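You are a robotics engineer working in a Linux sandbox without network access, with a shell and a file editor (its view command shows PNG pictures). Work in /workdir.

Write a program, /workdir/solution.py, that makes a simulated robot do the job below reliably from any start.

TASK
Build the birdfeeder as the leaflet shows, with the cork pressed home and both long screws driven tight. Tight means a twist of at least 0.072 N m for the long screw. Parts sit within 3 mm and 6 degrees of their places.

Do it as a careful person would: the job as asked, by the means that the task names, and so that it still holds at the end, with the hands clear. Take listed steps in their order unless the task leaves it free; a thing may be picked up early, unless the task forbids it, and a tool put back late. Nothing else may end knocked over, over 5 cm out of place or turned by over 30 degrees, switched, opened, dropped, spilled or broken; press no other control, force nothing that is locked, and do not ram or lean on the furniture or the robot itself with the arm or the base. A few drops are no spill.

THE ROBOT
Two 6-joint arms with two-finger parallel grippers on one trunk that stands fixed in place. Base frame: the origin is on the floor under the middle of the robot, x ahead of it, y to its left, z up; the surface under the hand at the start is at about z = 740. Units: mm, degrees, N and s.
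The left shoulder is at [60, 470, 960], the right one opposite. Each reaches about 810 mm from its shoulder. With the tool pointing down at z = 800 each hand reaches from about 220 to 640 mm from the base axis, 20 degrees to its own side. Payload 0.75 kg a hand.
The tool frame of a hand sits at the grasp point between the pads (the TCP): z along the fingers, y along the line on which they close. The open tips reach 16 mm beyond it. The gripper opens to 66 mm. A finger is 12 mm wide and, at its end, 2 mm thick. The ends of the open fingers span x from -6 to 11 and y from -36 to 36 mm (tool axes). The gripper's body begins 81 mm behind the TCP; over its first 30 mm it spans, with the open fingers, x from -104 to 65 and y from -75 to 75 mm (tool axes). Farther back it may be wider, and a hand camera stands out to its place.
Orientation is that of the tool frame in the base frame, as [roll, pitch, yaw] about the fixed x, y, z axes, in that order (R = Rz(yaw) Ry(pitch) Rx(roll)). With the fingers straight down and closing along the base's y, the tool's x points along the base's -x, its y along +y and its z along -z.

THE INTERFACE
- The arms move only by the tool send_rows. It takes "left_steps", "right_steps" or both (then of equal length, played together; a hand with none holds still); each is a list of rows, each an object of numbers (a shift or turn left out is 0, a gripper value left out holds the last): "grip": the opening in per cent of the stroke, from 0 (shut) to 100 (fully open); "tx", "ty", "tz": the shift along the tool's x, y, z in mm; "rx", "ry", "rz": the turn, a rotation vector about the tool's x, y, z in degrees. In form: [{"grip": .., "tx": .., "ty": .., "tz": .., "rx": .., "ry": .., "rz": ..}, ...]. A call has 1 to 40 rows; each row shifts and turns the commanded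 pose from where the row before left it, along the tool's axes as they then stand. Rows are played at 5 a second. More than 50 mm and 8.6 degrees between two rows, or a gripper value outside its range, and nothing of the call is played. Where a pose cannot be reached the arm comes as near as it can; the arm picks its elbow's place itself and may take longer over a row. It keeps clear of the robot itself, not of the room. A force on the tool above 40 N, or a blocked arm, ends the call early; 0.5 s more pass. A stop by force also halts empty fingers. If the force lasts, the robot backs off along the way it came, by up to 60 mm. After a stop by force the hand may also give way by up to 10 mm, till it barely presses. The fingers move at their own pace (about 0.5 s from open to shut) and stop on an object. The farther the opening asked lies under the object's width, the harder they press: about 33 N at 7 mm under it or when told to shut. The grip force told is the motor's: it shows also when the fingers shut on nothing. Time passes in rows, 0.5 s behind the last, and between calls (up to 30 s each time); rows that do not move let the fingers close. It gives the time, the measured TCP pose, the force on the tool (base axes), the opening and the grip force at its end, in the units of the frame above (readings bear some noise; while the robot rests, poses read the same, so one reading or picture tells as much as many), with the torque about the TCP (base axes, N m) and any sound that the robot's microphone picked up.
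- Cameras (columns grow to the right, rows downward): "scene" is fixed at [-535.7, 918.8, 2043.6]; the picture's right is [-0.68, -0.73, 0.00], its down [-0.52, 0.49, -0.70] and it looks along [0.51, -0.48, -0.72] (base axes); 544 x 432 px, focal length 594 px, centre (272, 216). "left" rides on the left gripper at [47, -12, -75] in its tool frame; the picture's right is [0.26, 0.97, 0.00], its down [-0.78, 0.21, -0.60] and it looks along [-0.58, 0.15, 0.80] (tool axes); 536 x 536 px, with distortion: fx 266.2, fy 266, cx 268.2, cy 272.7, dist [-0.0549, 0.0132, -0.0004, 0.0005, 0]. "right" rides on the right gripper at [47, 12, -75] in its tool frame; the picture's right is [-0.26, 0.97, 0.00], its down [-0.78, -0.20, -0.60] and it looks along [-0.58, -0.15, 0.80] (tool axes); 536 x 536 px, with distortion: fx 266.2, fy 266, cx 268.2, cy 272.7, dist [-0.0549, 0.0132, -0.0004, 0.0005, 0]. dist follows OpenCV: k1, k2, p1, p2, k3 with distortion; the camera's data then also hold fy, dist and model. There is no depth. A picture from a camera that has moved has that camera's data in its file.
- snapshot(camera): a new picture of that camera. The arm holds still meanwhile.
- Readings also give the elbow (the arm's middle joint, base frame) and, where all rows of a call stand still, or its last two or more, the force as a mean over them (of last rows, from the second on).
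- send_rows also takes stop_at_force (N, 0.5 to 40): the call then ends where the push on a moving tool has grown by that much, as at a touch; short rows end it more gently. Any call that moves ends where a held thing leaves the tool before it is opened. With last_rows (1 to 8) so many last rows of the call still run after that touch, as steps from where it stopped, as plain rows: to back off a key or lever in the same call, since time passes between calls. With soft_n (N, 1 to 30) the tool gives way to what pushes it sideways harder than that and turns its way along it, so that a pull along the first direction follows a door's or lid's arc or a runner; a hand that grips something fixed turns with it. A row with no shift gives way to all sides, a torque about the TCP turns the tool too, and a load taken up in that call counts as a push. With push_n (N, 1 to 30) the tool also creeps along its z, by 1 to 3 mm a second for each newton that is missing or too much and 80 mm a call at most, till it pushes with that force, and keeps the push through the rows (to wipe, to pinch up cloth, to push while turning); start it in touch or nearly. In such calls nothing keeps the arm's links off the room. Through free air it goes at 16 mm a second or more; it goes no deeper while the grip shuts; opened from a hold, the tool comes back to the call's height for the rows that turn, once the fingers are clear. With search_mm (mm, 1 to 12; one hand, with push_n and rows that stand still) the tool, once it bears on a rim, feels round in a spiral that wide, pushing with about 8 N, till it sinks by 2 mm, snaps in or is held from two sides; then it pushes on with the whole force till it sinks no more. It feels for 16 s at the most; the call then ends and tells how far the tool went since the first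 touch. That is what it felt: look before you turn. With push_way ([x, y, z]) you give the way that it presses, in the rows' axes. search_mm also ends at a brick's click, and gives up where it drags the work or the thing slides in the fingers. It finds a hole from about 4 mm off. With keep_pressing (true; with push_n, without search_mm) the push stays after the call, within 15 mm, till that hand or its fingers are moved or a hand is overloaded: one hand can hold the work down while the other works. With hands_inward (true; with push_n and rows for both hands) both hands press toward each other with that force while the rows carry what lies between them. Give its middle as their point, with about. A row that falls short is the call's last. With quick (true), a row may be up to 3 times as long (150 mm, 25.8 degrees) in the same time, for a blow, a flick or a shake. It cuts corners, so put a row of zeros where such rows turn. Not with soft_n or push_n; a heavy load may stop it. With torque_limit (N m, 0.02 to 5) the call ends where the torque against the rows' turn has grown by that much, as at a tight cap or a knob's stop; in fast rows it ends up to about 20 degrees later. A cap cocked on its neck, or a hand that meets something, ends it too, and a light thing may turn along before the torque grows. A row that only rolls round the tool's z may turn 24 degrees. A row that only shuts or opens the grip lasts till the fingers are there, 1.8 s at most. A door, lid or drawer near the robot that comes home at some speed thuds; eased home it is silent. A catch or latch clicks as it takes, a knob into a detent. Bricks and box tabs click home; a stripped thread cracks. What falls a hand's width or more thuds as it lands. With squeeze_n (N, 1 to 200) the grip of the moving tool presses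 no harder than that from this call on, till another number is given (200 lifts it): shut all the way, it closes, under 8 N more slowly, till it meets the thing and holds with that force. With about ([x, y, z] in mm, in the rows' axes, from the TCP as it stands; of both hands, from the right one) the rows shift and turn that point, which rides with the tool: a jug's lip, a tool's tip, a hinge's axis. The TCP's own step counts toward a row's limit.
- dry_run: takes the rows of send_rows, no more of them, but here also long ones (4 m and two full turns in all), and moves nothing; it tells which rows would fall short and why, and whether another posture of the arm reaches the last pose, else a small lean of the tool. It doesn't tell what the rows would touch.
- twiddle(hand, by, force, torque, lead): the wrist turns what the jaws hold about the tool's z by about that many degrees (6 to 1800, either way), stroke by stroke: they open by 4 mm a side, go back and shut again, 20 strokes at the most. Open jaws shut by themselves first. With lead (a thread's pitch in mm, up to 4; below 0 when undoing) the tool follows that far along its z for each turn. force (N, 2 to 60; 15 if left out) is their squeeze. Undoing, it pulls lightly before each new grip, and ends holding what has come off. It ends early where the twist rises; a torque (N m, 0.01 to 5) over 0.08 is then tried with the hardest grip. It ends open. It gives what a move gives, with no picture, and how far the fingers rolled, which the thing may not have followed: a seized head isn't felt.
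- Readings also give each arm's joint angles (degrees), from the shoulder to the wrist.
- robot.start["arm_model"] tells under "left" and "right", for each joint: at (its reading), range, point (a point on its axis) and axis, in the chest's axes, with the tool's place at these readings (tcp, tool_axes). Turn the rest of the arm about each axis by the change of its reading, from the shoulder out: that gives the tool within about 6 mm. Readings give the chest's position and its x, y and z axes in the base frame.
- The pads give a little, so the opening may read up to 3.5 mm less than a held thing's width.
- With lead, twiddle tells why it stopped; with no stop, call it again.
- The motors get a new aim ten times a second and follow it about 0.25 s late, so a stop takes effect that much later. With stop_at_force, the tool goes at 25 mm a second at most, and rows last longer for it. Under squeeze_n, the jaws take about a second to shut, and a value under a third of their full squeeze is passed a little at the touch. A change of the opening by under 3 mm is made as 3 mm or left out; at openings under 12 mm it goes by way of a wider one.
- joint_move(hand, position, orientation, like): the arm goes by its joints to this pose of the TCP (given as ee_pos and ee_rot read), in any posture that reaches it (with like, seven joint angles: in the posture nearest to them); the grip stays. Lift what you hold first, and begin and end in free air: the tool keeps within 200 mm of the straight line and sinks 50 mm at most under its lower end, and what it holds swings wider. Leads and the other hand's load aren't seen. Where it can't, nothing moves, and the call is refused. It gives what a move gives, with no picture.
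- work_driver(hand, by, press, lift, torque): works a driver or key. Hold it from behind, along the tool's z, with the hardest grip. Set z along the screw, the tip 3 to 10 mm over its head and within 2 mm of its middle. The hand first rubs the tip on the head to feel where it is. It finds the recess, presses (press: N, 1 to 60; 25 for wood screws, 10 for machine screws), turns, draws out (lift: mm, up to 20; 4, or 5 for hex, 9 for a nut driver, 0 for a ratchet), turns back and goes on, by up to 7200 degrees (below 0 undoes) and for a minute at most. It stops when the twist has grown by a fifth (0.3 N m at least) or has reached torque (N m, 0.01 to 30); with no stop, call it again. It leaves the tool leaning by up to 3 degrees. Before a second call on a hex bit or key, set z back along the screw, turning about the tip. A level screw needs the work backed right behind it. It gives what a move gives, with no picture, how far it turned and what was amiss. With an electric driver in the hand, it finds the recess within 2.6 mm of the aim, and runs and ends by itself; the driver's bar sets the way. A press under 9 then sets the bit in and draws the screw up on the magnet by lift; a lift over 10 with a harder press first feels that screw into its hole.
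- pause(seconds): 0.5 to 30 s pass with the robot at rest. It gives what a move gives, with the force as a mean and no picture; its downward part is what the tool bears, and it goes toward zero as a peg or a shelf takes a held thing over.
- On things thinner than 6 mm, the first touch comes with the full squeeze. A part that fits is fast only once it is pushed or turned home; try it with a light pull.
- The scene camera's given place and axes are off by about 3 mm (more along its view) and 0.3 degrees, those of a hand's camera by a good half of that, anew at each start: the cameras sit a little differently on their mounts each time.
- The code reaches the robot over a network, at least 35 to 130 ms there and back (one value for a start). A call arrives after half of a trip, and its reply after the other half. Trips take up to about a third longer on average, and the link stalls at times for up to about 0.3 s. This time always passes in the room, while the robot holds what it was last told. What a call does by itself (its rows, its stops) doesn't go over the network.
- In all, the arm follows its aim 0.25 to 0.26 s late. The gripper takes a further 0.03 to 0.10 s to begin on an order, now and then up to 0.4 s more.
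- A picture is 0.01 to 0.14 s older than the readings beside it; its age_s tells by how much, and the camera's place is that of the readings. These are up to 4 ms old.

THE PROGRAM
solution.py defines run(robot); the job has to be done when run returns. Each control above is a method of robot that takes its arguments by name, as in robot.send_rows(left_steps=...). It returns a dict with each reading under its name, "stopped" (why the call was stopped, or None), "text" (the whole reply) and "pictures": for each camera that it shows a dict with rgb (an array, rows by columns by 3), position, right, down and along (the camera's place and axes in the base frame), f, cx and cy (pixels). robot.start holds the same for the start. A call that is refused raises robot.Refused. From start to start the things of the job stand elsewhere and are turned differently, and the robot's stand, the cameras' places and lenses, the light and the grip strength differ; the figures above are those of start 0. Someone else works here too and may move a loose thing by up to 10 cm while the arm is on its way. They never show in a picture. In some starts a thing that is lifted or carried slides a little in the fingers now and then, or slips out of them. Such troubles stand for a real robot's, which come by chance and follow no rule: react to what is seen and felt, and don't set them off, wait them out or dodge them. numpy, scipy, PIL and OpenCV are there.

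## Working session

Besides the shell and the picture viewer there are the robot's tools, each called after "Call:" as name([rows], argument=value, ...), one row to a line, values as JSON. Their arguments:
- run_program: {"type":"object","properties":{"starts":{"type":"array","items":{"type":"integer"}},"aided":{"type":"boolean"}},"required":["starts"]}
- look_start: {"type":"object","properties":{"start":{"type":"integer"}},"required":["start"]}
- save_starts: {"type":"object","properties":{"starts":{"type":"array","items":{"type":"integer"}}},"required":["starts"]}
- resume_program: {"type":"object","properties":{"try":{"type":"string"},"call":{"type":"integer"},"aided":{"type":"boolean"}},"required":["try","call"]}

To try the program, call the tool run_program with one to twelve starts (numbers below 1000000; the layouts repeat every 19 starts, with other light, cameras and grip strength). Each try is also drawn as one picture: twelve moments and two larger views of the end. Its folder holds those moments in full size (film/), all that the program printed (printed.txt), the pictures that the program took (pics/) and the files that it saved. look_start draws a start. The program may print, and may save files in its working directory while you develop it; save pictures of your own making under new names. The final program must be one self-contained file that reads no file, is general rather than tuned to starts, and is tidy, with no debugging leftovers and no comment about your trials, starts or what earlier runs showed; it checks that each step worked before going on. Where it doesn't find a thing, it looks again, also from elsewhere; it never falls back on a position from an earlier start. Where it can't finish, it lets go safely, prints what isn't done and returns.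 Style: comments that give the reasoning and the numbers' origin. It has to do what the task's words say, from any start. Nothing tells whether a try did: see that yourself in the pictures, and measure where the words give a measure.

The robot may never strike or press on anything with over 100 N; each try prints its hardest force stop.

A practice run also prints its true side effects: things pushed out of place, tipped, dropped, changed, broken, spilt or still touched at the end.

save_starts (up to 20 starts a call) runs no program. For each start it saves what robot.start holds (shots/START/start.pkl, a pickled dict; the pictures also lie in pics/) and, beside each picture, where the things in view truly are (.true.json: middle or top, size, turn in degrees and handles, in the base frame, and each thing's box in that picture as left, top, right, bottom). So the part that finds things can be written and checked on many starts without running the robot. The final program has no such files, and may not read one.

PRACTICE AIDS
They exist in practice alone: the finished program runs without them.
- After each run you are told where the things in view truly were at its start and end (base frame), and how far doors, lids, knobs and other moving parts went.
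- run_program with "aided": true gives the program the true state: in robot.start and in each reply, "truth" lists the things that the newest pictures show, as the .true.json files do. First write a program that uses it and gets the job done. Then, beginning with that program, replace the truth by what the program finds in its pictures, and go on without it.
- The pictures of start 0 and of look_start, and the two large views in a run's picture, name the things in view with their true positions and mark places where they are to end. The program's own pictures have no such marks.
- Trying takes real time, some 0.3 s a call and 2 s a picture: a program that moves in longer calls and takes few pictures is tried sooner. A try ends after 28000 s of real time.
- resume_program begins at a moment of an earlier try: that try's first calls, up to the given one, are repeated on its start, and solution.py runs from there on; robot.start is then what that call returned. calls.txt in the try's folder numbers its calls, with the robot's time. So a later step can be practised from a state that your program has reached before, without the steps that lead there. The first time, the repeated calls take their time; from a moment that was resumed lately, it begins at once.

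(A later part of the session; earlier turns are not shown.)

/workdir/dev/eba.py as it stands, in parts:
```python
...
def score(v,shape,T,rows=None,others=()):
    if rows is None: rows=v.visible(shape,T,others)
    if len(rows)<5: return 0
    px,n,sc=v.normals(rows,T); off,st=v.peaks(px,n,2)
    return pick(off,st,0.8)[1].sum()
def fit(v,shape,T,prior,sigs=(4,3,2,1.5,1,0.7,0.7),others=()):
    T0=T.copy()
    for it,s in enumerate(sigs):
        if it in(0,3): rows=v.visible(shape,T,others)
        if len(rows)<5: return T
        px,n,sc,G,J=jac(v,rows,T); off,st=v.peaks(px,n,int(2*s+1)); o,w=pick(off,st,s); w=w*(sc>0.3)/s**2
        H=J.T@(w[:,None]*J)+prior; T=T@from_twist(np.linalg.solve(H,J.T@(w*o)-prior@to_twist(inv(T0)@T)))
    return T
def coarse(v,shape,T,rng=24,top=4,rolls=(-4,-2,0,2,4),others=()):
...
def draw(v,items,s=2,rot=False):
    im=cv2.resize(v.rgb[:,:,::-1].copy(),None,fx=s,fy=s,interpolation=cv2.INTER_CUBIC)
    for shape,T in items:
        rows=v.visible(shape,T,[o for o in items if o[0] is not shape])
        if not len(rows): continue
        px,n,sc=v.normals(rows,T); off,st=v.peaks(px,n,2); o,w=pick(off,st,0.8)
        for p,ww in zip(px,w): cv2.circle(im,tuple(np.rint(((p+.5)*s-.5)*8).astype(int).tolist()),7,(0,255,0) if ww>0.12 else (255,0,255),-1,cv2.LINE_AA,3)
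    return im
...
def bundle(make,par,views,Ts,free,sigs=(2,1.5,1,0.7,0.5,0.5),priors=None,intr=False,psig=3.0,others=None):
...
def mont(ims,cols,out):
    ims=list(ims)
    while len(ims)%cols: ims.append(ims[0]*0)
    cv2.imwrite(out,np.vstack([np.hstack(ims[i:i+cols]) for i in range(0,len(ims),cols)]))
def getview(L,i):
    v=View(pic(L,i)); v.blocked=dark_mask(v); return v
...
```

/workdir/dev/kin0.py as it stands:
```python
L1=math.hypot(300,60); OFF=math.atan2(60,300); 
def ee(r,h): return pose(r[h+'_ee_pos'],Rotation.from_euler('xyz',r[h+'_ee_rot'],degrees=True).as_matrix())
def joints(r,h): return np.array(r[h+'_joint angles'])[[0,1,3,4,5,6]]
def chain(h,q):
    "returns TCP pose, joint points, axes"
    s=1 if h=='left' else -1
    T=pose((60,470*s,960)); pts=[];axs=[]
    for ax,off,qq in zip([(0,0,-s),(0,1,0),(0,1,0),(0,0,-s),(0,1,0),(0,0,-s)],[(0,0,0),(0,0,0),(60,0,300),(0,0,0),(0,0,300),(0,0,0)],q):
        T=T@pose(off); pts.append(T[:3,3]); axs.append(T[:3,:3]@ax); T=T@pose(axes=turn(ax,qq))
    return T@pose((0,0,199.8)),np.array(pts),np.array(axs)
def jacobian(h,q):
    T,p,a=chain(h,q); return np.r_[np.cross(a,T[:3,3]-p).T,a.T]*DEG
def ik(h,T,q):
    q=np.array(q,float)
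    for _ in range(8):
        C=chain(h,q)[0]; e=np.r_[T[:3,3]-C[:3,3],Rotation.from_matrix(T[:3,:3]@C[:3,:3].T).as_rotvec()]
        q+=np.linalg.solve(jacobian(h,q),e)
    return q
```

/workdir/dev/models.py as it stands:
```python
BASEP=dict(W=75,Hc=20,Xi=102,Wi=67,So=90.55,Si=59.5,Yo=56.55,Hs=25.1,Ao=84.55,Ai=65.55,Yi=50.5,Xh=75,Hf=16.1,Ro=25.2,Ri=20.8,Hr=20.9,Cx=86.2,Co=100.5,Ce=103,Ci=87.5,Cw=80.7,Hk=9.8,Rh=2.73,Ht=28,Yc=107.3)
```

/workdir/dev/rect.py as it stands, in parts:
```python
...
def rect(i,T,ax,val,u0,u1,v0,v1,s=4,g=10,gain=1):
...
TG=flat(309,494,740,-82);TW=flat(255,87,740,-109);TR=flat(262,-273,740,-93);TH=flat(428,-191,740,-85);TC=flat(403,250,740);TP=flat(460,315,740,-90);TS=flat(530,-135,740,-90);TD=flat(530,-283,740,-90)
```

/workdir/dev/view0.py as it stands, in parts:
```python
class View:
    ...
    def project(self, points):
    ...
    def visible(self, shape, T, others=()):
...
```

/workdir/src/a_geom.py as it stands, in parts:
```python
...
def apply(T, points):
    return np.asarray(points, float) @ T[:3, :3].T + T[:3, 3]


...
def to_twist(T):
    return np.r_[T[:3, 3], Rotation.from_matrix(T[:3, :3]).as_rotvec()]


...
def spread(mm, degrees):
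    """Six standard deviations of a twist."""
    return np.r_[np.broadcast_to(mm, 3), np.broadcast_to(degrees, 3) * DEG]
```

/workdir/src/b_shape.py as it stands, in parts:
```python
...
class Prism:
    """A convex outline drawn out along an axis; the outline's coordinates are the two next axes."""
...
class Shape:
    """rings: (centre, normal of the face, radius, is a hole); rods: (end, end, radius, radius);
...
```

```bash
cd /workdir && cat dev/cal.py dev/rect.py dev/k3.py solution.py tmp/tile.py tmp/crop.py; ls runs runs/006_start5 start0/pics shots/0 shots/0/pics; cat shots/0/pics/*scene.true.json | head -c 5000
```

```text
exec(open('/workdir/dev/eba.py').read()); exec(open('/workdir/dev/kin0.py').read()); exec(open('/workdir/dev/models.py').read())
from scipy.optimize import least_squares
run=sys.argv[1]
sh=mk_base(**BASEP)
L=pickle.load(open(f'/workdir/runs/{run}/log.pkl','rb'))
t=[t for t in L[0][2]['truth'] if t['name']=='feeder base'][0]; B=flat(*t['centre'][:2],740,t['yaw'])
ids=[i for i,(nm,k,r) in enumerate(L) if nm=='snapshot']
H={i:L[i][1]['camera'] for i in ids}; G={i:View(pic(L,i)).given for i in ids}
Mn={h:from_twist(np.mean([to_twist(inv(ee(L[i-1][2],h))@G[i]) for i in ids if H[i]==h],0)) for h in('left','right')}
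Q={i:ik(H[i],G[i]@inv(Mn[H[i]]),joints(L[i-1][2],H[i])) for i in ids}
Qe={i:ik(H[i],ee(L[i-1][2],H[i]),joints(L[i-1][2],H[i])) for i in ids}
Qj={i:joints(L[i-1][2],H[i]) for i in ids}
S=[1,1,1,DEG,DEG,DEG]
def camera(p,i,Q=Q):
    k=12*(H[i]=='right'); return chain(H[i],Q[i]+p[k:k+6])[0]@Mn[H[i]]@from_twist(p[k+6:k+12]*S)
obs={}
def solve(p,Q=Q):
    def res(p,show=False):
        Bt=B@from_twist([p[24],p[25],0,0,0,p[26]*DEG])
        R=np.array([to_twist(inv(camera(p,i,Q))@Bt@inv(T))/S for i,T in obs.items()])
        if show: return R
        return np.r_[(R/[.5,.5,.5,.1,.1,.1]).ravel(),p/np.r_[[2]*6,2,2,2,.2,.2,.2,[2]*6,2,2,2,.2,.2,.2,.3,.3,.3]]
    s=least_squares(res,p,loss='soft_l1'); return s.x,res(s.x,True)
p=np.zeros(27);cnt={'left':0,'right':0}
for i in [i for i in ids if i<38 or 148<i<183]:
    v=getview(L,i); T0=inv(camera(p,i))@B
    C=[fit(v,sh,T,np.diag(1/spread(5,3)**2)) for T in (coarse(v,sh,T0,10,4,(-1,0,1)) if cnt[H[i]]>2 else coarse(v,sh,T0,26,6,(-5,-3,-1,1,3,5)))]
    T=max(C,key=lambda T:score(v,sh,T)); T=fit(v,sh,T,np.diag(1/spread(5,3)**2),(1,.7,.5,.5,.5)); q=score(v,sh,T)/len(v.visible(sh,T))
    if q>0.7: obs[i]=T; cnt[H[i]]+=1; p,R=solve(p)
print(cnt,p,R.std(0)); print('ee',solve(p,Qe)[1].std(0),'joints',solve(p,Qj)[1].std(0)); print({h:to_twist(Mn[h]) for h in Mn})
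pickle.dump(dict(cams={i:camera(p,i) for i in ids},p=p,Mn=Mn),open(f'/workdir/tmp/cams_{run}.pkl','wb'))
exec(open('/workdir/dev/eba.py').read()); exec(open('/workdir/dev/kin0.py').read()); exec(open('/workdir/dev/models.py').read())
L=pickle.load(open('/workdir/runs/006_start5/log.pkl','rb')); CAL=pickle.load(open('/workdir/tmp/cams_006_start5.pkl','rb')); cams=CAL['cams']
def rect(i,T,ax,val,u0,u1,v0,v1,s=4,g=10,gain=1):
    "plane ax=val of frame T; u,v = remaining axes in order; v up"
    v=View(pic(L,i)); U,V=np.meshgrid(u0+(np.arange(int((u1-u0)*s))+.5)/s,v1-(np.arange(int((v1-v0)*s))+.5)/s)
    P=np.insert(np.c_[U.ravel(),V.ravel()],ax,val,1); px=v.project(apply(inv(cams[i])@T,P)).astype(np.float32).reshape(*U.shape,2)
    im=cv2.remap(v.rgb[:,:,::-1].copy(),px[...,0],px[...,1],cv2.INTER_CUBIC); im=cv2.convertScaleAbs(im,alpha=gain)
    for a in range(-(-u0//g)*g,u1,g):
        for b in range(-(-v0//g)*g,v1,g): cv2.circle(im,(int((a-u0)*s),int((v1-b)*s)),1+(a==0 or b==0),(255,255,0),-1)
        if a%(2*g)==0: cv2.putText(im,str(a),(int((a-u0)*s)-8,10),0,.35,(0,255,255))
    for b in range(-(-v0//g)*g,v1,g):
        if b%(2*g)==0: cv2.putText(im,str(b),(1,int((v1-b)*s)+3),0,.35,(0,255,255))
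    cv2.putText(im,f'{i} {"xyz"[ax]}={val}',(20,im.shape[0]-5),0,.45,(0,0,255)); return im
def pack(ims,out,W=1700):
    rows=[[]]
    for im in ims:
        if sum(i.shape[1]+4 for i in rows[-1])+im.shape[1]>W: rows.append([])
        rows[-1].append(im)
    R=[]
    for r in rows:
        h=max(i.shape[0] for i in r); x=np.hstack([cv2.copyMakeBorder(i,0,h-i.shape[0]+4,0,4,0) for i in r]); R.append(cv2.copyMakeBorder(x,0,0,0,W+4-x.shape[1],0))
    cv2.imwrite(out,np.vstack(R))
TG=flat(309,494,740,-82);TW=flat(255,87,740,-109);TR=flat(262,-273,740,-93);TH=flat(428,-191,740,-85);TC=flat(403,250,740);TP=flat(460,315,740,-90);TS=flat(530,-135,740,-90);TD=flat(530,-283,740,-90)
exec(open('/workdir/dev/eba.py').read()); exec(open('/workdir/dev/kin0.py').read())
from scipy.optimize import least_squares
def grav(h,q):
    T,p,a=chain(h,q)
    ms=[(0.8,(p[1]+p[2])/2,2),(0.6,(p[2]+p[4])/2,4),(0.9,apply(T,[0,0,-120]),6)]
    tau=np.zeros(6)
    for m,c,n in ms: tau[:n]+=(np.cross(c-p[:n],[0,0,-9.81*m/1000])*a[:n]).sum(1)
    return tau
for run in ('005_start9','005_start6'):
  D=pickle.load(open(f'/workdir/tmp/cal_{run}.pkl','rb'))
  for h in('left','right'):
    d=[x for x in D if x['h']==h and x['q']>0.76]
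    Mn=from_twist(np.mean([to_twist(inv(ee(x['r'],h))@x['given']) for x in d],0))
    dd=np.array([x['given'][:3,3]-(ee(x['r'],h)@Mn)[:3,3] for x in d]); 
    for x in d:
        x['qq']=ik(h,x['given']@inv(Mn),joints(x['r'],h)); x['g']=grav(h,x['qq'])
        C=pose(x['k']['position'],Rotation.from_euler('xyz',x['k']['orientation'],degrees=True).as_matrix()); x['lag']=ik(h,C,x['qq'])-x['qq']
    lag=np.array([x['lag'] for x in d]); G=np.array([x['g'] for x in d])
    print(run,h,len(d),'cam-ee',dd.mean(0),dd.std(0))
    sg=np.zeros_like(lag)
    for j in range(6):
        A=np.c_[G[:,j],np.ones(len(d))] if j in(1,2) else G[:,j:j+1]+1e-9
        c=np.linalg.lstsq(A,lag[:,j],rcond=None)[0]; e=lag[:,j]-A@c; sg[:,j]=np.sign(e)
        print('  lag',j,c,'|e|',np.abs(e).mean().round(2),np.abs(e).std().round(2),'g',G[:,j].min().round(2),G[:,j].max().round(2))
    for name,use in [('off',[0,1,5]),('off+flex',[0,1,2,5]),('off+flex+lashg',[0,1,2,3,5]),('off+flex+lashm',[0,1,2,4,5]),('off+flex+lashg+geo',[0,1,2,3,5,6,7])]:
        def res(p,show=False):
            P=np.zeros((8,6)); P[use]=p.reshape(-1,6); R=[]
            for x,s in zip(d,sg):
                q=x['qq']+P[0]+P[2]*x['g']+P[3]*np.tanh(x['g']/0.03)+P[4]*s+P[7]*np.sin(x['qq']*DEG)
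                C=from_twist(P[6]*[1,1,1,DEG,DEG,DEG])@chain(h,q)[0]@Mn@from_twist(P[1]*[1,1,1,DEG,DEG,DEG])
                B=x['B']@from_twist(P[5]*[1,1,0,0,0,DEG])
                R.append(to_twist(C@x['T']@inv(B)@C@inv(C)) if 0 else to_twist(inv(C)@B@inv(x['T']))*[1,1,1,57.3,57.3,57.3])
            R=np.array(R)
            if show: return R,P
            pr=P/np.array([[3]*6,[2,2,2,.3,.3,.3],[2]*6,[2]*6,[2]*6,[.4]*6,[3,3,3,.5,.5,.5],[1]*6])
            return np.r_[(R/[.5,.5,.5,.15,.15,.15]).ravel(),pr[use].ravel()]
        s=least_squares(res,np.zeros(6*len(use)),loss='soft_l1'); R,P=res(s.x,True)
        print(' ',name,'rms',np.sqrt((R**2).mean(0)))
        if name in('off+flex+lashg','off+flex+lashm'):
            for u in use[:-1]: print('      ',u,P[u])
import sys; sys.path.insert(0,'/workdir/dev')
from xlib import *
def run(robot):
    r=Log(robot)
    tr={}
    for t in robot.start['truth']: tr.setdefault(t['name'],[]).append(t)
    def go(h,p,R,shot=True,tag=''):
        try:
            r.joint_move(hand=h,position=[float(v) for v in p],orientation=rpy(R))
            if shot: r.pause(seconds=0.5); r.snapshot(camera=h); print(len(r.log)-1,tag,end='; ')
            return True
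        except robot.Refused as e: pass
    def up(h,z=1000):
        p=np.array(r.last[h+'_ee_pos']);p[2]=z
        go(h,p,Rot.from_euler('xyz',r.last[h+'_ee_rot'],degrees=True).as_matrix(),False)
    def views(h,T,L,zmin,tag):
        first=True
        for D,yaw,pitch,roll in L:
            while True:
                p,R=view_pose(h,T,D,yaw,pitch,roll)
                if p[2]>zmin: break
                D+=5
            if first: go(h,[p[0],p[1],1000],R,False); first=False
            go(h,p,R,tag=tag)
        up(h)
    rng=np.random.default_rng(1)
    B=np.array(tr['feeder base'][0]['centre'])
    C=lambda n,i=0:np.array(tr[n][i]['centre'])
    try:
        go('right',[250,-400,1060],Rz(-20)@DOWN,False)
        for h,s in (('left',1),('right',-1)):
            n=0
            while n<12:
                p=np.array([rng.uniform(220,470),s*rng.uniform(-50,330) +B[1],rng.uniform(905,1050)])
                if h=='right' and p[0]>400 and p[1]<-170: continue
                d=B-p
                yaw=np.degrees(np.arctan2(d[1],d[0]))+rng.uniform(-35,35) if np.hypot(*d[:2])>60 else rng.uniform(-120,120)
                R=Rz(yaw)@Ry(-rng.uniform(-12,30))@Rx(rng.uniform(-15,15))@DOWN
                c=(R@CAMR[h]).T@(B-p-R@CAMP[h])
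                if not(abs(c[0]/c[2])<0.5 and -0.7<c[1]/c[2]<-0.1): continue
                if np.linalg.norm(p-200*R[:,2]-[60,s*470,960])>590: continue
                n+=bool(go(h,p,R,tag='cal'))
            if h=='left':
                views(h,C('feeder gable',1)+(0,0,20),[(110,0,-10,0),(120,45,10,0),(130,80,30,0),(130,120,20,0),(130,170,0,0),(130,-45,20,0),(130,-90,30,0),(130,-140,10,0)],870,'gable')
                views(h,C('clear pane')+(30,0,0),[(150,0,-10,0),(170,0,35,0),(170,-45,30,0),(170,-90,30,0),(150,45,15,0),(150,90,10,0),(150,-140,0,0)],875,'pane')
                views(h,[320,340,750],[(170,0,-10,0),(170,-45,20,0),(170,-90,20,0),(170,45,10,0),(170,-150,10,0)],865,'rack')
                views(h,C('filler cork'),[(120,-90,-10,0),(130,-45,35,0),(130,-90,35,0),(130,0,35,0)],835,'cork')
                views(h,C('seed wedge'),[(120,-45,-10,0),(140,-100,30,0),(140,-45,20,0),(140,-160,15,0),(140,-130,25,0)],810,'wedge')
                views(h,[170,200,780],[(300,-90,20,0),(300,-150,20,0),(300,-200,10,0)],950,'stand')
                go(h,[250,400,1060],Rz(20)@DOWN,False)
            else:
                views(h,C('green feeder roof'),[(230,0,-10,0),(150,45,0,0),(200,90,20,0),(200,90,45,0),(180,45,25,0),(180,140,15,0),(180,180,10,0),(180,-60,5,0)],830,'roof')
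                views(h,C('feeder hanger'),[(150,90,-10,0),(160,0,25,0),(160,45,10,0),(160,45,35,0),(160,90,25,0),(160,130,15,0),(160,170,5,0)],850,'hanger')
                views(h,C('long screw')+(0,-25,30),[(130,45,10,0),(130,20,35,0),(150,45,45,0),(130,80,25,0)],905,'screw')
                up(h,1050)
                views(h,C('electric cross screwdriver'),[(200,0,10,0),(220,0,25,0),(220,-30,25,0),(220,45,25,0),(220,90,15,0)],1010,'driver')
                go(h,[350,-300,1030],DOWN,False)
                for y,yaw in((-283,0),(-200,-30),(-380,30)): go(h,[380,y,900],Rz(yaw)@Ry(-35)@DOWN,tag='driverlow')
        go('right',[330,-150,1030],DOWN,False)
        go('left',[330,130,990],Rz(-90)@Ry(-55)@DOWN,False)
        for yaw in (0,90,180,-90,45):
            go('right',[330,-130,1000],Rz(yaw)@DOWN,False); r.pause(seconds=0.5); r.snapshot(camera='left'); print(len(r.log)-1,'grip',end='; ')
        r.send_rows(right_steps=[{'grip':15}]*3); r.snapshot(camera='left')
        go('right',[330,-130,1000],Rz(0)@DOWN,False); r.pause(seconds=0.5); r.snapshot(camera='left')
        go('right',[330,-130,1000],Rz(90)@DOWN,False); r.pause(seconds=0.5); r.snapshot(camera='left'); print(len(r.log)-1,'grip',end='; ')
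    finally: r.save()
import cv2,sys,numpy as np,os
# usage: tile.py out cols scale rot files...
out,cols,scale,rot=sys.argv[1],int(sys.argv[2]),float(sys.argv[3]),int(sys.argv[4])
ims=[]
for f in sys.argv[5:]:
    im=cv2.imread(f)
    if rot: im=im[::-1,::-1].copy()
    im=cv2.resize(im,None,fx=scale,fy=scale,interpolation=cv2.INTER_CUBIC if scale>=1 else cv2.INTER_AREA)
    cv2.putText(im,os.path.basename(f)[:-4],(3,14),0,0.5,(0,255,255),1)
    ims.append(im)
H=max(i.shape[0] for i in ims);W=max(i.shape[1] for i in ims)
ims=[cv2.copyMakeBorder(i,0,H-i.shape[0],0,W-i.shape[1],0) for i in ims]
while len(ims)%cols: ims.append(ims[0]*0)
cv2.imwrite(out,np.vstack([np.hstack(ims[i:i+cols]) for i in range(0,len(ims),cols)]))
import cv2,sys,numpy as np
# crop.py out scale  file x0 y0 x1 y1 [file x0 ...]   (picture shown unrotated, ticks in px)
out=sys.argv[1];s=int(sys.argv[2]);a=sys.argv[3:];ims=[]
for i in range(0,len(a),5):
    im=cv2.imread(a[i]);x0,y0,x1,y1=map(int,a[i+1:i+5])
    c=cv2.resize(im[y0:y1,x0:x1],None,fx=s,fy=s,interpolation=cv2.INTER_CUBIC)
    for x in range((x0+19)//20*20,x1,20):
        X=int((x-x0+.5)*s);cv2.line(c,(X,0),(X,6),(255,255,0));cv2.putText(c,str(x),(X-12,18),0,.4,(255,255,0))
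        for y in range((y0+19)//20*20,y1,20): cv2.circle(c,(X,int((y-y0+.5)*s)),1,(255,255,0),-1)
    for y in range((y0+19)//20*20,y1,20):
        Y=int((y-y0+.5)*s);cv2.putText(c,str(y),(2,Y+4),0,.4,(255,255,0))
    ims.append(c)
W=max(i.shape[1] for i in ims)
cv2.imwrite(out,np.vstack([cv2.copyMakeBorder(i,0,4,0,W-i.shape[1],0) for i in ims]))
runs:
002_start1
003_start0
004_start5
005_start6
005_start9
006_start5

runs/006_start5:
calls.txt
film
film.png
log.pkl
p
pics
printed.txt
solution.py

shots/0:
pics
start.pkl

shots/0/pics:
000_left.json
000_left.png
000_left.true.json
000_right.json
000_right.png
000_right.true.json
000_scene.json
000_scene.png
000_scene.true.json

start0/pics:
000_left.json
000_left.png
000_right.json
000_right.png
000_scene.json
000_scene.png
{"time_s": 0.0, "things": [{"name": "feeder base", "centre": [447.0, 30.0, 754.0], "size": [220.0, 215.0, 28.0], "yaw": -104.0, "tilt": 0, "foot_top_z": [740.0, 768.0], "box": [243, 169, 313, 240]}, {"name": "seed wedge", "centre": [261.0, 10.0, 756.0], "size": [118.0, 40.0, 32.0], "yaw": -78.0, "tilt": 0, "foot_top_z": [740.0, 772.0], "box": [295, 215, 328, 249]}, {"name": "feeder gable", "centre": [453.0, 395.0, 790.0], "size": [18.0, 100.0, 100.0], "yaw": -99.0, "tilt": 0, "foot_top_z": [740.0, 840.0], "box": [153, 233, 179, 278]}, {"name": "clear pane", "centre": [410.0, 265.0, 782.0], "size": [143.0, 3.0, 68.0], "yaw": -90.0, "tilt": 0, "foot_top_z": [748.0, 816.0], "box": [191, 229, 220, 257]}, {"name": "feeder perch", "centre": [215.0, 283.0, 746.0], "size": [204.0, 12.0, 12.0], "yaw": -91.0, "tilt": 11, "foot_top_z": [739.0, 753.0]}, {"name": "feeder gable", "centre": [261.0, 479.0, 790.0], "size": [18.0, 100.0, 100.0], "yaw": -115.0, "tilt": 0, "foot_top_z": [740.0, 840.0], "box": [174, 289,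 192, 336]}, {"name": "clear pane", "centre": [470.0, 265.0, 782.0], "size": [143.0, 3.0, 68.0], "yaw": -90.0, "tilt": 0, "foot_top_z": [748.0, 816.0], "box": [178, 216, 214, 246]}, {"name": "feeder perch", "centre": [368.0, 313.0, 746.0], "size": [204.0, 12.0, 12.0], "yaw": -92.0, "tilt": 34, "foot_top_z": [738.0, 754.0], "box": [178, 256, 221, 286]}, {"name": "green feeder roof", "centre": [255.0, -278.0, 761.0], "size": [220.0, 148.0, 42.0], "yaw": -84.0, "tilt": 0, "foot_top_z": [740.0, 782.0], "box": [337, 160, 407, 206]}, {"name": "feeder hanger", "centre": [411.0, -225.0, 771.0], "size": [176.0, 24.0, 62.0], "yaw": -105.0, "tilt": 0, "foot_top_z": [740.0, 802.0], "box": [304, 157, 353, 184]}, {"name": "filler cork", "centre": [216.0, 136.0, 752.0], "size": [34.0, 34.0, 24.0], "yaw": 28.0, "tilt": 0, "foot_top_z": [740.0, 764.0], "box": [286, 255, 295, 262]}, {"name": "long screw", "centre": [480.0, -160.0, 812.0], "size": [9.0, 9.0, 132.0], "yaw": -90.0, "tilt": 0, "foot_top_z": [746.0, 878.0], "box": [300, 139, 303, 158]}, {"name": "long screw", "centre": [480.0, -210.0, 812.0], "size": [9.0, 9.0, 132.0], "yaw": -90.0, "tilt": 0, "foot_top_z": [746.0, 878.0], "box": [311, 132, 314, 151]}, {"name": "electric cross screwdriver", "centre": [479.0, -333.0, 899.0], "size": [42.0, 42.0, 134.0], "yaw": -90.0, "tilt": 0, "foot_top_z": [832.0, 966.0], "box": [330, 92, 348, 130]}, {"name": "cross screwdriver", "centre": [480.0, -416.0, 841.0], "size": [32.0, 28.0, 190.0], "yaw": -90.0, "tilt": 1, "foot_top_z": [746.0, 936.0], "box": [351, 90, 362, 124]}]}
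```

View /workdir/start0/pics/000_scene.png

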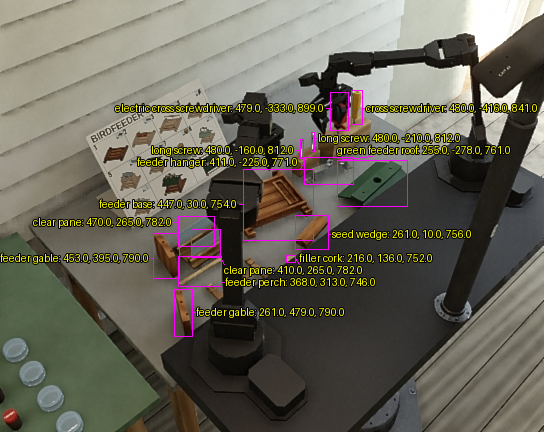

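```bash
cd /workdir && cat runs/006_start5/printed.txt | head -c 2500; echo; python tmp/tile.py tmp/a.png 4 0.8 1 runs/006_start5/p/0{41,44,47,50,53,56,59,62}.png; ls runs/006_start5/p | tr '\n' ' '
```

```text
4 cal; 7 cal; 10 cal; 13 cal; 16 cal; 19 cal; 22 cal; 25 cal; 28 cal; 31 cal; 34 cal; 37 cal; 41 gable; 44 gable; 47 gable; 50 gable; 53 gable; 56 gable; 59 gable; 62 gable; 67 pane; 70 pane; 73 pane; 76 pane; 79 pane; 82 pane; 85 pane; 90 rack; 93 rack; 96 rack; 99 rack; 102 rack; 107 cork; 110 cork; 113 cork; 116 cork; 121 wedge; 124 wedge; 127 wedge; 130 wedge; 133 wedge; 138 stand; 141 stand; 144 stand; 149 cal; 152 cal; 155 cal; 158 cal; 161 cal; 164 cal; 167 cal; 170 cal; 173 cal; 176 cal; 179 cal; 182 cal; 186 roof; 189 roof; 192 roof; 195 roof; 198 roof; 201 roof; 204 roof; 207 roof; 212 hanger; 215 hanger; 218 hanger; 221 hanger; 224 hanger; 227 hanger; 230 hanger; 235 screw; 238 screw; 241 screw; 244 screw; 250 driver; 253 driver; 256 driver; 259 driver; 262 driver; 267 driverlow; 270 driverlow; 273 driverlow; 278 grip; 281 grip; 284 grip; 287 grip; 290 grip; 298 grip; 
000l.png 000r.png 000s.png 004.png 007.png 010.png 013.png 016.png 019.png 022.png 025.png 028.png 031.png 034.png 037.png 041.png 044.png 047.png 050.png 053.png 056.png 059.png 062.png 067.png 070.png 073.png 076.png 079.png 082.png 085.png 090.png 093.png 096.png 099.png 102.png 107.png 110.png 113.png 116.png 121.png 124.png 127.png 130.png 133.png 138.png 141.png 144.png 149.png 152.png 155.png 158.png 161.png 164.png 167.png 170.png 173.png 176.png 179.png 182.png 186.png 189.png 192.png 195.png 198.png 201.png 204.png 207.png 212.png 215.png 218.png 221.png 224.png 227.png 230.png 235.png 238.png 241.png 244.png 250.png 253.png 256.png 259.png 262.png 267.png 270.png 273.png 278.png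 281.png 284.png 287.png 290.png 292.png 295.png 298.png 
```

View /workdir/tmp/a.png

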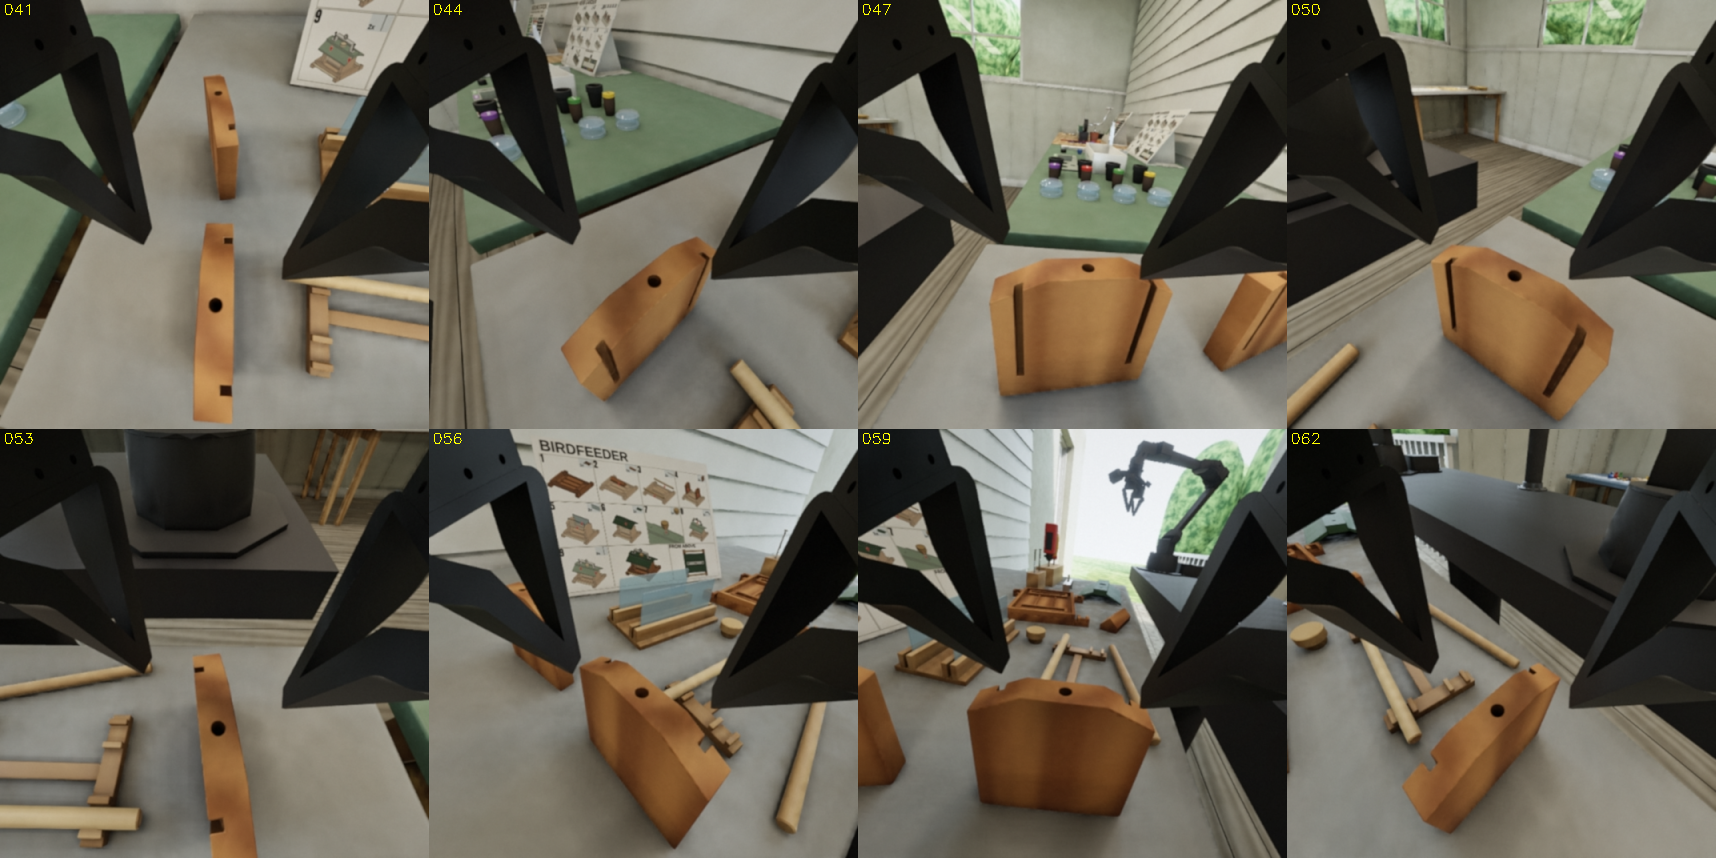

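```bash
cd /workdir && export OMP_NUM_THREADS=1 OPENBLAS_NUM_THREADS=1 && cat > dev/m2.py <<'EOF'
exec(open('/workdir/dev/rect.py').read())
def mk_gable(Yt,Zs,G0,G1,Gd,Gz,Rh,Hx=0):
    top=lambda y: 100-(100-Zs)*(abs(y)-Yt)/(50-Yt)
    P=[Prism([(-50,0),(50,0),(50,Zs),(Yt,100),(-Yt,100),(-50,Zs)],0,-9,9-Gd),
       Prism([(-G0,0),(G0,0),(G0,top(G0)),(Yt,100),(-Yt,100),(-G0,top(G0))],0,9-Gd,9)]
    for s in(-1,1):
        P+=[Prism([(s*G1,0),(s*50,0),(s*50,Zs),(s*G1,top(G1))],0,9-Gd,9),box(9-Gd,9,s*G0,s*G1,0,Gz)]
    return Shape(P,[(np.array([Hx,0,100]),EZ,Rh,True)],step=2)
def init(sh,T,ids,rng=14,rolls=(-2,0,2),others=None):
    V=[getview(L,i) for i in ids]; Ts=[]
    for i,v in zip(ids,V):
        T0=inv(cams[i])@T
        C=[fit(v,sh,t,np.diag(1/spread(5,2)**2)) for t in coarse(v,sh,T0,rng,6,rolls)]
        Ts.append(max(C,key=lambda t:score(v,sh,t)))
    return V,Ts
def show(V,Ts,sh,out,cols=4,size=420):
    ims=[]
    for v,T in zip(V,Ts):
        px=v.project(apply(T,sh.corners)); lo=np.clip(px.min(0)-12,0,535); hi=np.clip(px.max(0)+12,0,535); w=max(hi-lo); c=(lo+hi)/2
        s=size/w; im=draw(v,[(sh,T)],s); c=c*s
        im=cv2.getRectSubPix(im,(size,size),tuple(c)); ims.append(im[::-1,::-1])
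    mont(ims,cols,out)
def keep(name,ids,V,Ts,sh):
    pickle.dump([(i,T,score(v,sh,T)/max(1,len(v.visible(sh,T)))) for i,v,T in zip(ids,V,Ts)],open(f'/workdir/tmp/fit_{name}.pkl','wb'))
EOF
cat > tmp/t.py <<'EOF'
exec(open('/workdir/dev/m2.py').read())
par=dict(Yt=22,Zs=89,G0=34.5,G1=38.8,Gd=5.7,Gz=20,Rh=3.4,Hx=0)
ids=[41,44,47,50,53,56,59,62]
V,Ts=init(mk_gable(**par),TG,ids)
par,Ts=bundle(mk_gable,par,V,Ts,list(par),sigs=(3,3,2,2,1.5,1,.7,.5,.5))
show(V,Ts,mk_gable(**par),'tmp/a.png'); keep('gable',ids,V,Ts,mk_gable(**par))
for i,T in zip(ids,Ts): print(i,to_twist(inv(TG)@cams[i]@T)/[1,1,1,DEG,DEG,DEG])
EOF
python tmp/t.py
```

```text
wrms 0.17116442138369273 n 2369 meanw 0.5770335006187578 [266.2 266. ] [268.2 272.7] -0.0549
Yt=21.92(0.10), Zs=87.11(0.06), G0=33.93(0.02), G1=38.41(0.02), Gd=5.98(0.06), Gz=22.60(0.32), Rh=3.35(0.03), Hx=-0.02(0.04)
41 [-5.46 -0.06 -0.49 -0.1   1.08  0.02]
44 [-3.68 -0.43 -0.66 -0.2   0.23  0.03]
47 [-3.   -0.12 -0.15 -0.07  0.32  0.08]
50 [-3.01 -0.24 -0.48 -0.2   0.24 -0.1 ]
53 [-4.17 -0.11 -0.04 -0.05  0.78 -0.04]
56 [-3.59 -0.29 -0.52 -0.07  0.08 -0.04]
59 [-3.36 -0.06 -0.98 -0.09  0.16  0.21]
62 [-2.97  0.13 -0.58 -0.17  0.05  0.17]
```

View /workdir/tmp/a.png

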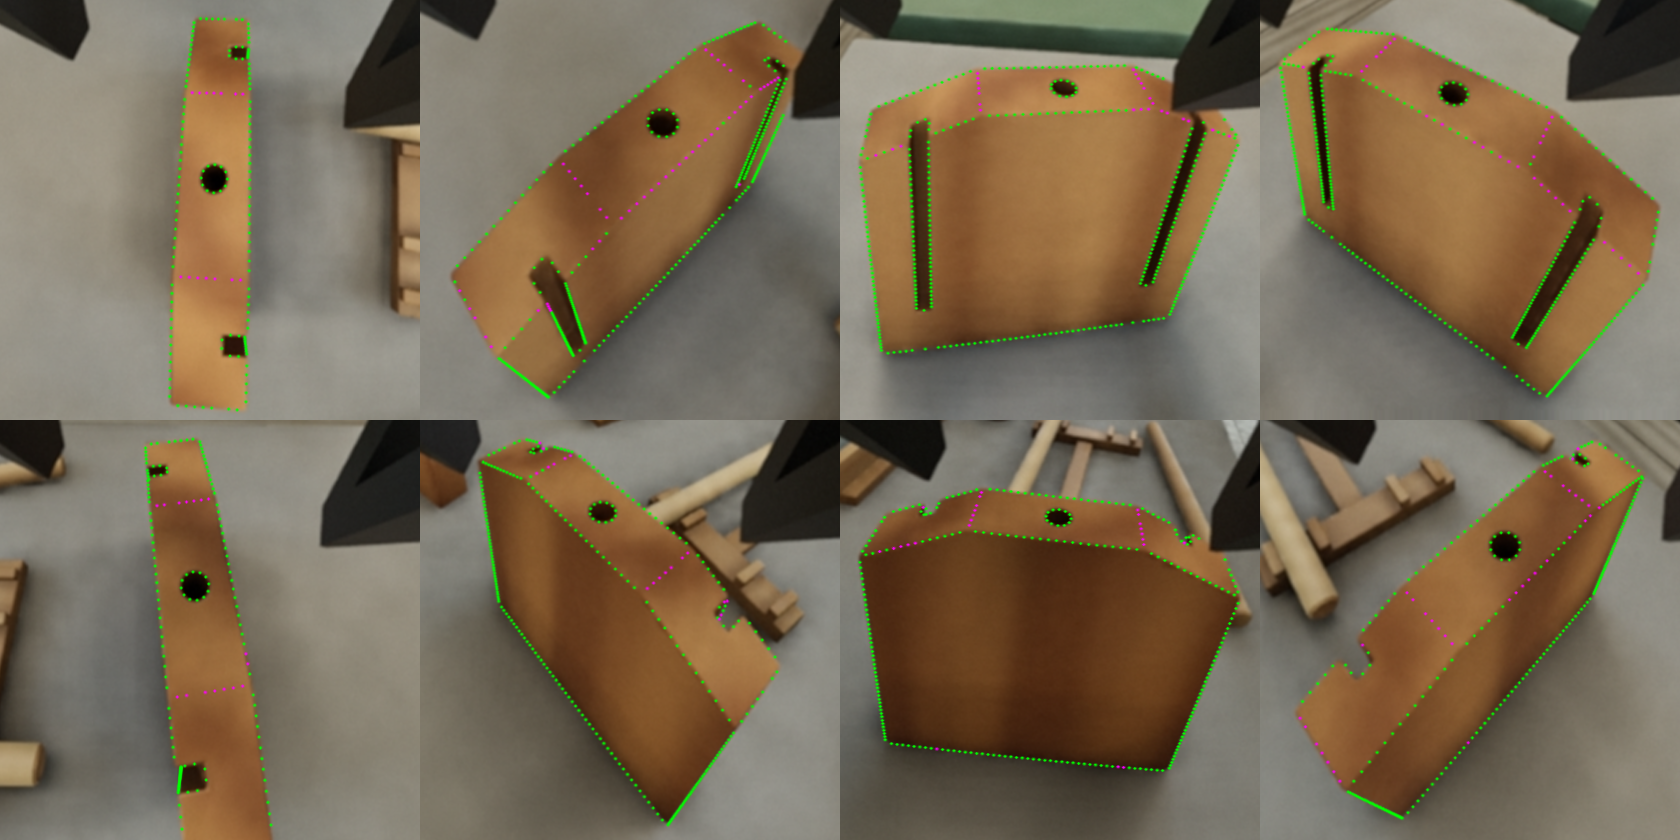

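```bash
cd /workdir && python tmp/tile.py tmp/a.png 4 0.8 1 runs/006_start5/p/{186,189,192,195,198,201,204,207}.png;  python tmp/tile.py tmp/b.png 4 0.8 1 runs/006_start5/p/{212,215,218,221,224,227,230,235}.png
```

```text
(no output)
```

View /workdir/tmp/a.png

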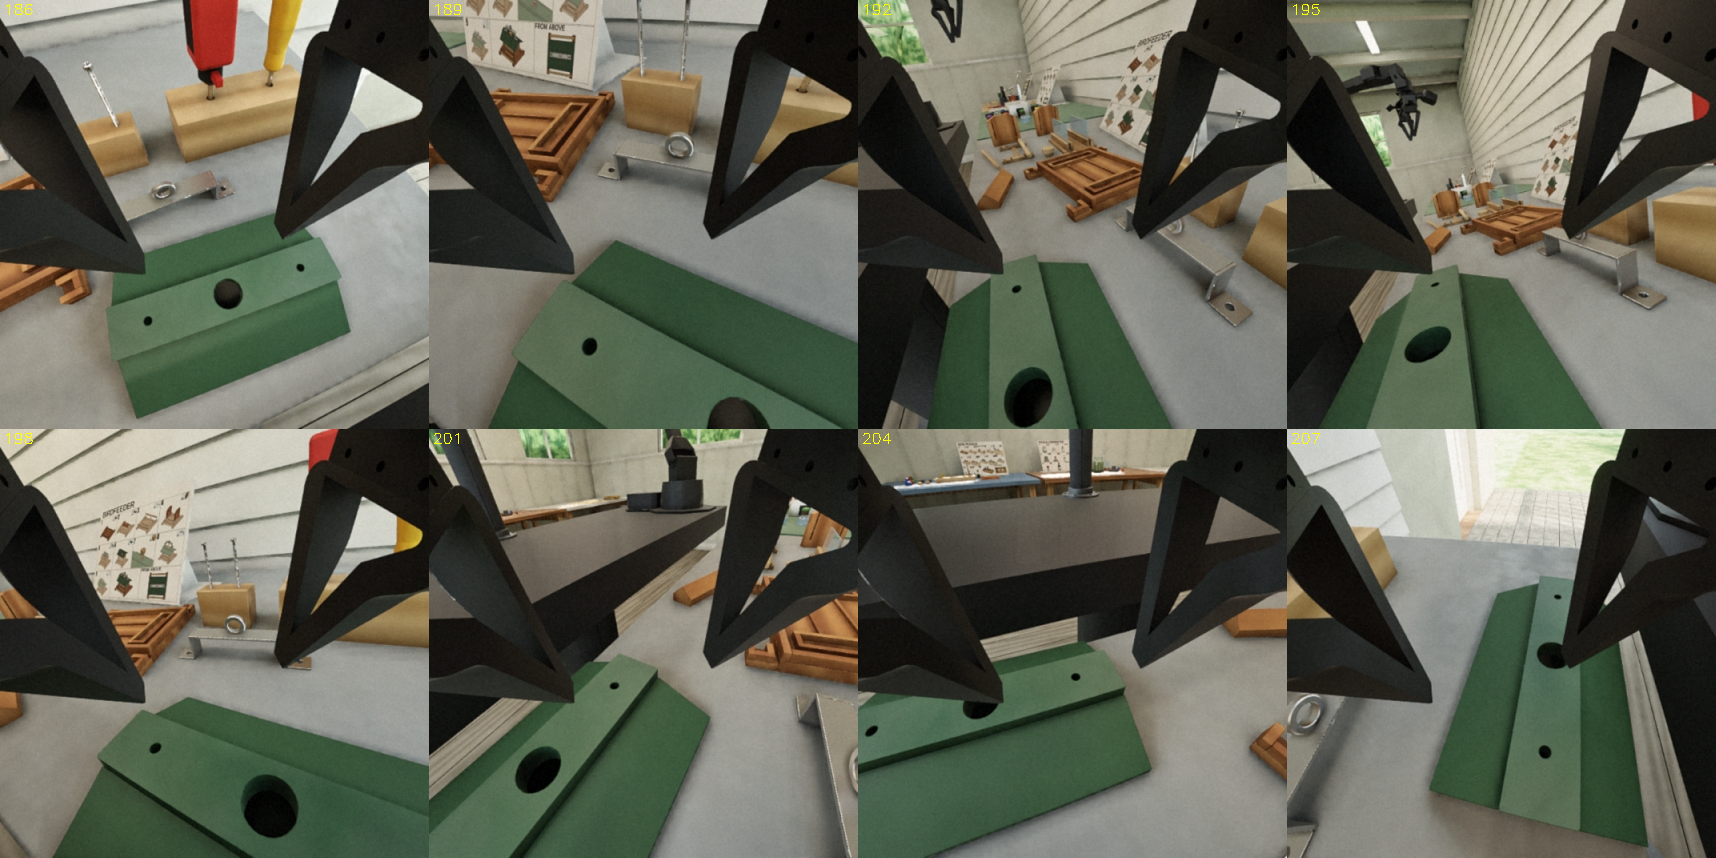

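View /workdir/tmp/b.png

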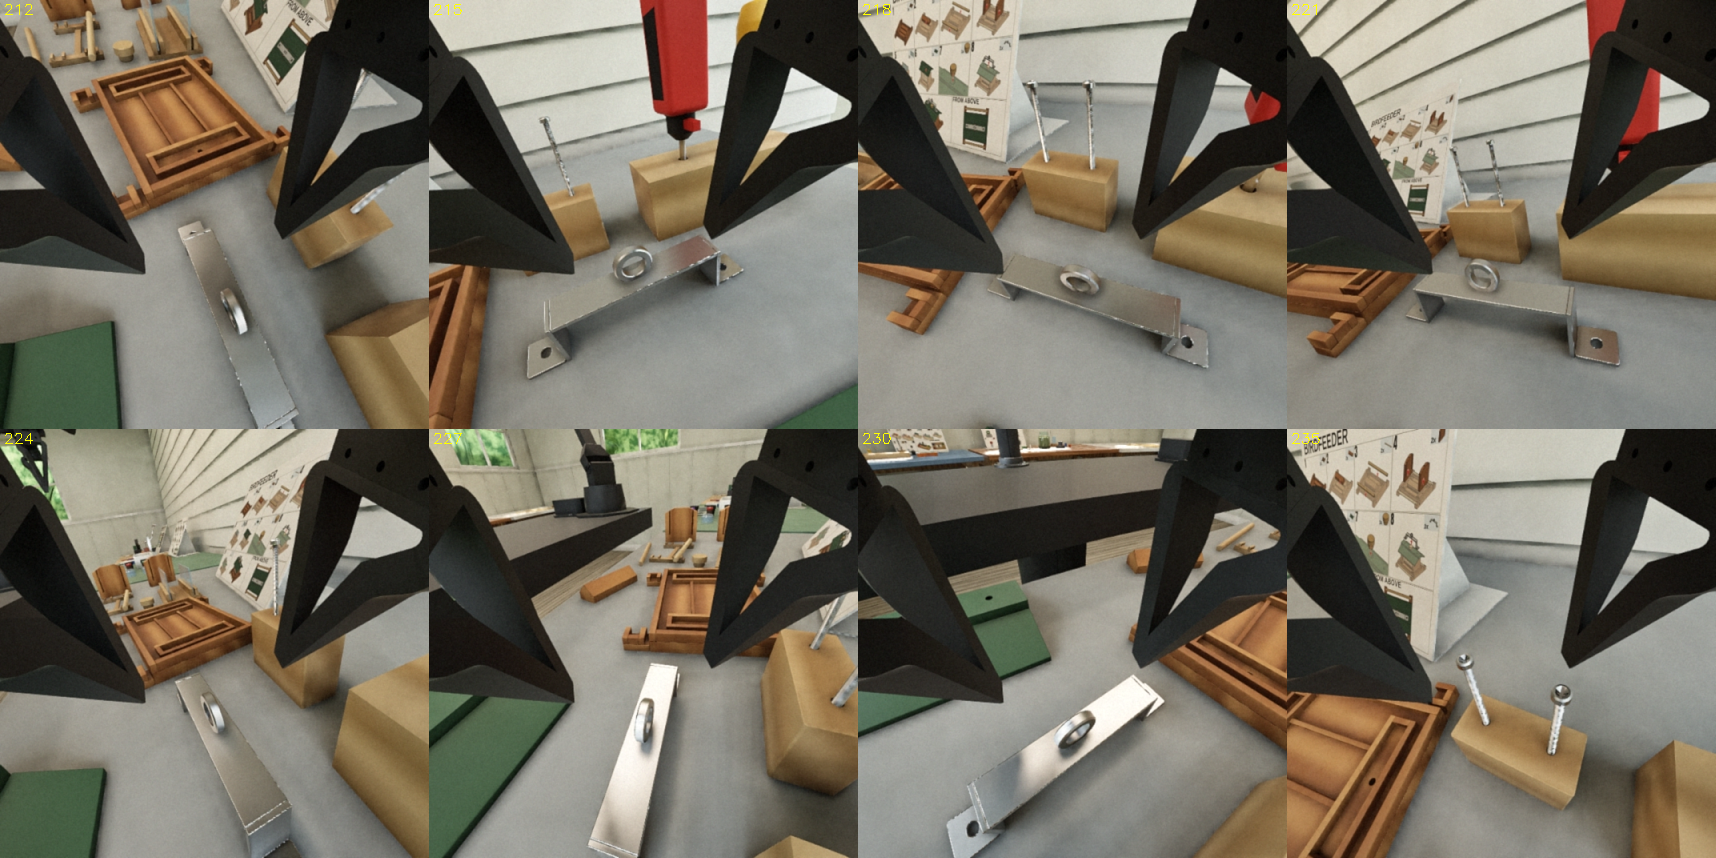

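```bash
cd /workdir && export OMP_NUM_THREADS=1 OPENBLAS_NUM_THREADS=1 && cat >> dev/m2.py <<'EOF'
def mk_roof(Yr,Zr,Ye,Ze,Yb,Zu,Rh,Rf,Ht,Xe):
    P=[box(-Xe,Xe,-Yr,Yr,Zu,Ht)]
    for s in(-1,1): P.append(Prism([(s*Yr,Zu),(s*Yb,0),(s*Ye,Ze),(s*Yr,Zr)],0,-Xe,Xe))
    return Shape(P,[(np.array([x,0,Ht]),EZ,r,True) for x,r in((-75,Rh),(0,Rf),(75,Rh))],step=3)
def mk_hanger(Xe,W,Tf,Xo,Xi,Zt,Zb,Rh,Zc,Ro,Ri,Wr):
    P=[box(-Xi,Xi,-W,W,Zb,Zt)]; rings=[]
    for s in(-1,1):
        P+=[box(s*Xi,s*Xo,-W,W,0,Zt),box(s*Xo,s*Xe,-W,W,0,Tf)]
        rings+=[(np.array([s*75,0,Tf]),EZ,Rh,True),(np.array([0,s*Wr,Zc]),s*EY,Ro,False),(np.array([0,s*Wr,Zc]),s*EY,Ri,True)]
    return Shape(P,rings,step=2)
EOF
cat > tmp/t.py <<'EOF'
exec(open('/workdir/dev/m2.py').read())
par=dict(Yr=22,Zr=30,Ye=74,Ze=5,Yb=72,Zu=24,Rh=3.7,Rf=13.3,Ht=42,Xe=110)
ids=[189,192,195,198,201,204,207]
V,Ts=init(mk_roof(**par),TR,ids,20)
par,Ts=bundle(mk_roof,par,V,Ts,[k for k in par if k not in('Zu','Ht')],sigs=(3,3,2,2,1.5,1,.7,.5,.5),priors=[(inv(cams[i])@TR,np.diag(1/spread((10,10,.3),(.2,.2,3))**2)) for i in ids])
show(V,Ts,mk_roof(**par),'tmp/a.png'); keep('roof',ids,V,Ts,mk_roof(**par))
for i,T in zip(ids,Ts): print(i,to_twist(inv(TR)@cams[i]@T)/[1,1,1,DEG,DEG,DEG])
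par=dict(Xe=88,W=12,Tf=2,Xo=63,Xi=61,Zt=38,Zb=36,Rh=3.3,Zc=49.5,Ro=12.5,Ri=8,Wr=2)
ids=[212,215,218,221,224,227,230]
V,Ts=init(mk_hanger(**par),TH,ids,20)
par,Ts=bundle(mk_hanger,par,V,Ts,[k for k in par if k not in()],sigs=(3,3,2,2,1.5,1,.7,.5,.5),priors=[(inv(cams[i])@TH,np.diag(1/spread((10,10,.3),(.2,.2,3))**2)) for i in ids])
show(V,Ts,mk_hanger(**par),'tmp/b.png'); keep('hanger',ids,V,Ts,mk_hanger(**par))
for i,T in zip(ids,Ts): print(i,to_twist(inv(TH)@cams[i]@T)/[1,1,1,DEG,DEG,DEG])
EOF
python tmp/t.py
```

```text
wrms 0.13394602682536982 n 1559 meanw 0.8058482257214642 [266.2 266. ] [268.2 272.7] -0.0549
Yr=21.86(0.02), Zr=31.13(0.11), Ye=74.03(0.07), Ze=6.74(0.10), Yb=72.00(3.00), Rh=3.73(0.04), Rf=13.51(0.03), Xe=110.05(0.08)
189 [-3.66  5.72  0.43  0.06  0.01  0.67]
192 [-2.87  5.7  -0.11 -0.15 -0.08  0.68]
195 [-4.    6.34 -0.11  0.12  0.04  0.64]
198 [-2.77  5.45 -0.28  0.08 -0.09  0.54]
201 [-3.11  7.03  0.52  0.12 -0.1   0.54]
204 [-4.1   6.76 -0.28  0.04 -0.17  0.68]
207 [-4.68  6.25  0.05  0.11  0.02  0.62]
wrms 0.2643348532043947 n 3319 meanw 0.37422800004648366 [266.2 266. ] [268.2 272.7] -0.0549
Xe=88.17(0.09), W=11.83(0.02), Tf=2.42(0.10), Xo=62.23(0.06), Xi=61.14(0.06), Zt=37.57(0.10), Zb=37.52(0.11), Rh=3.54(0.07), Zc=49.76(0.12), Ro=12.52(0.05), Ri=7.90(0.06), Wr=2.40(0.02)
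212 [-3.17  6.23  0.38  0.04  0.13 -0.21]
215 [-4.23  5.31  0.42  0.17 -0.16 -0.34]
218 [-3.61  5.69 -0.14  0.57 -0.04 -0.35]
221 [-3.44  5.29  0.13  0.18 -0.28 -0.24]
224 [-3.1   5.78  0.06  0.12 -0.09 -0.05]
227 [-4.54  5.81 -0.36 -0.11  0.2  -0.22]
230 [-5.87  6.1  -0.47 -0.08 -0.1  -0.04]
```

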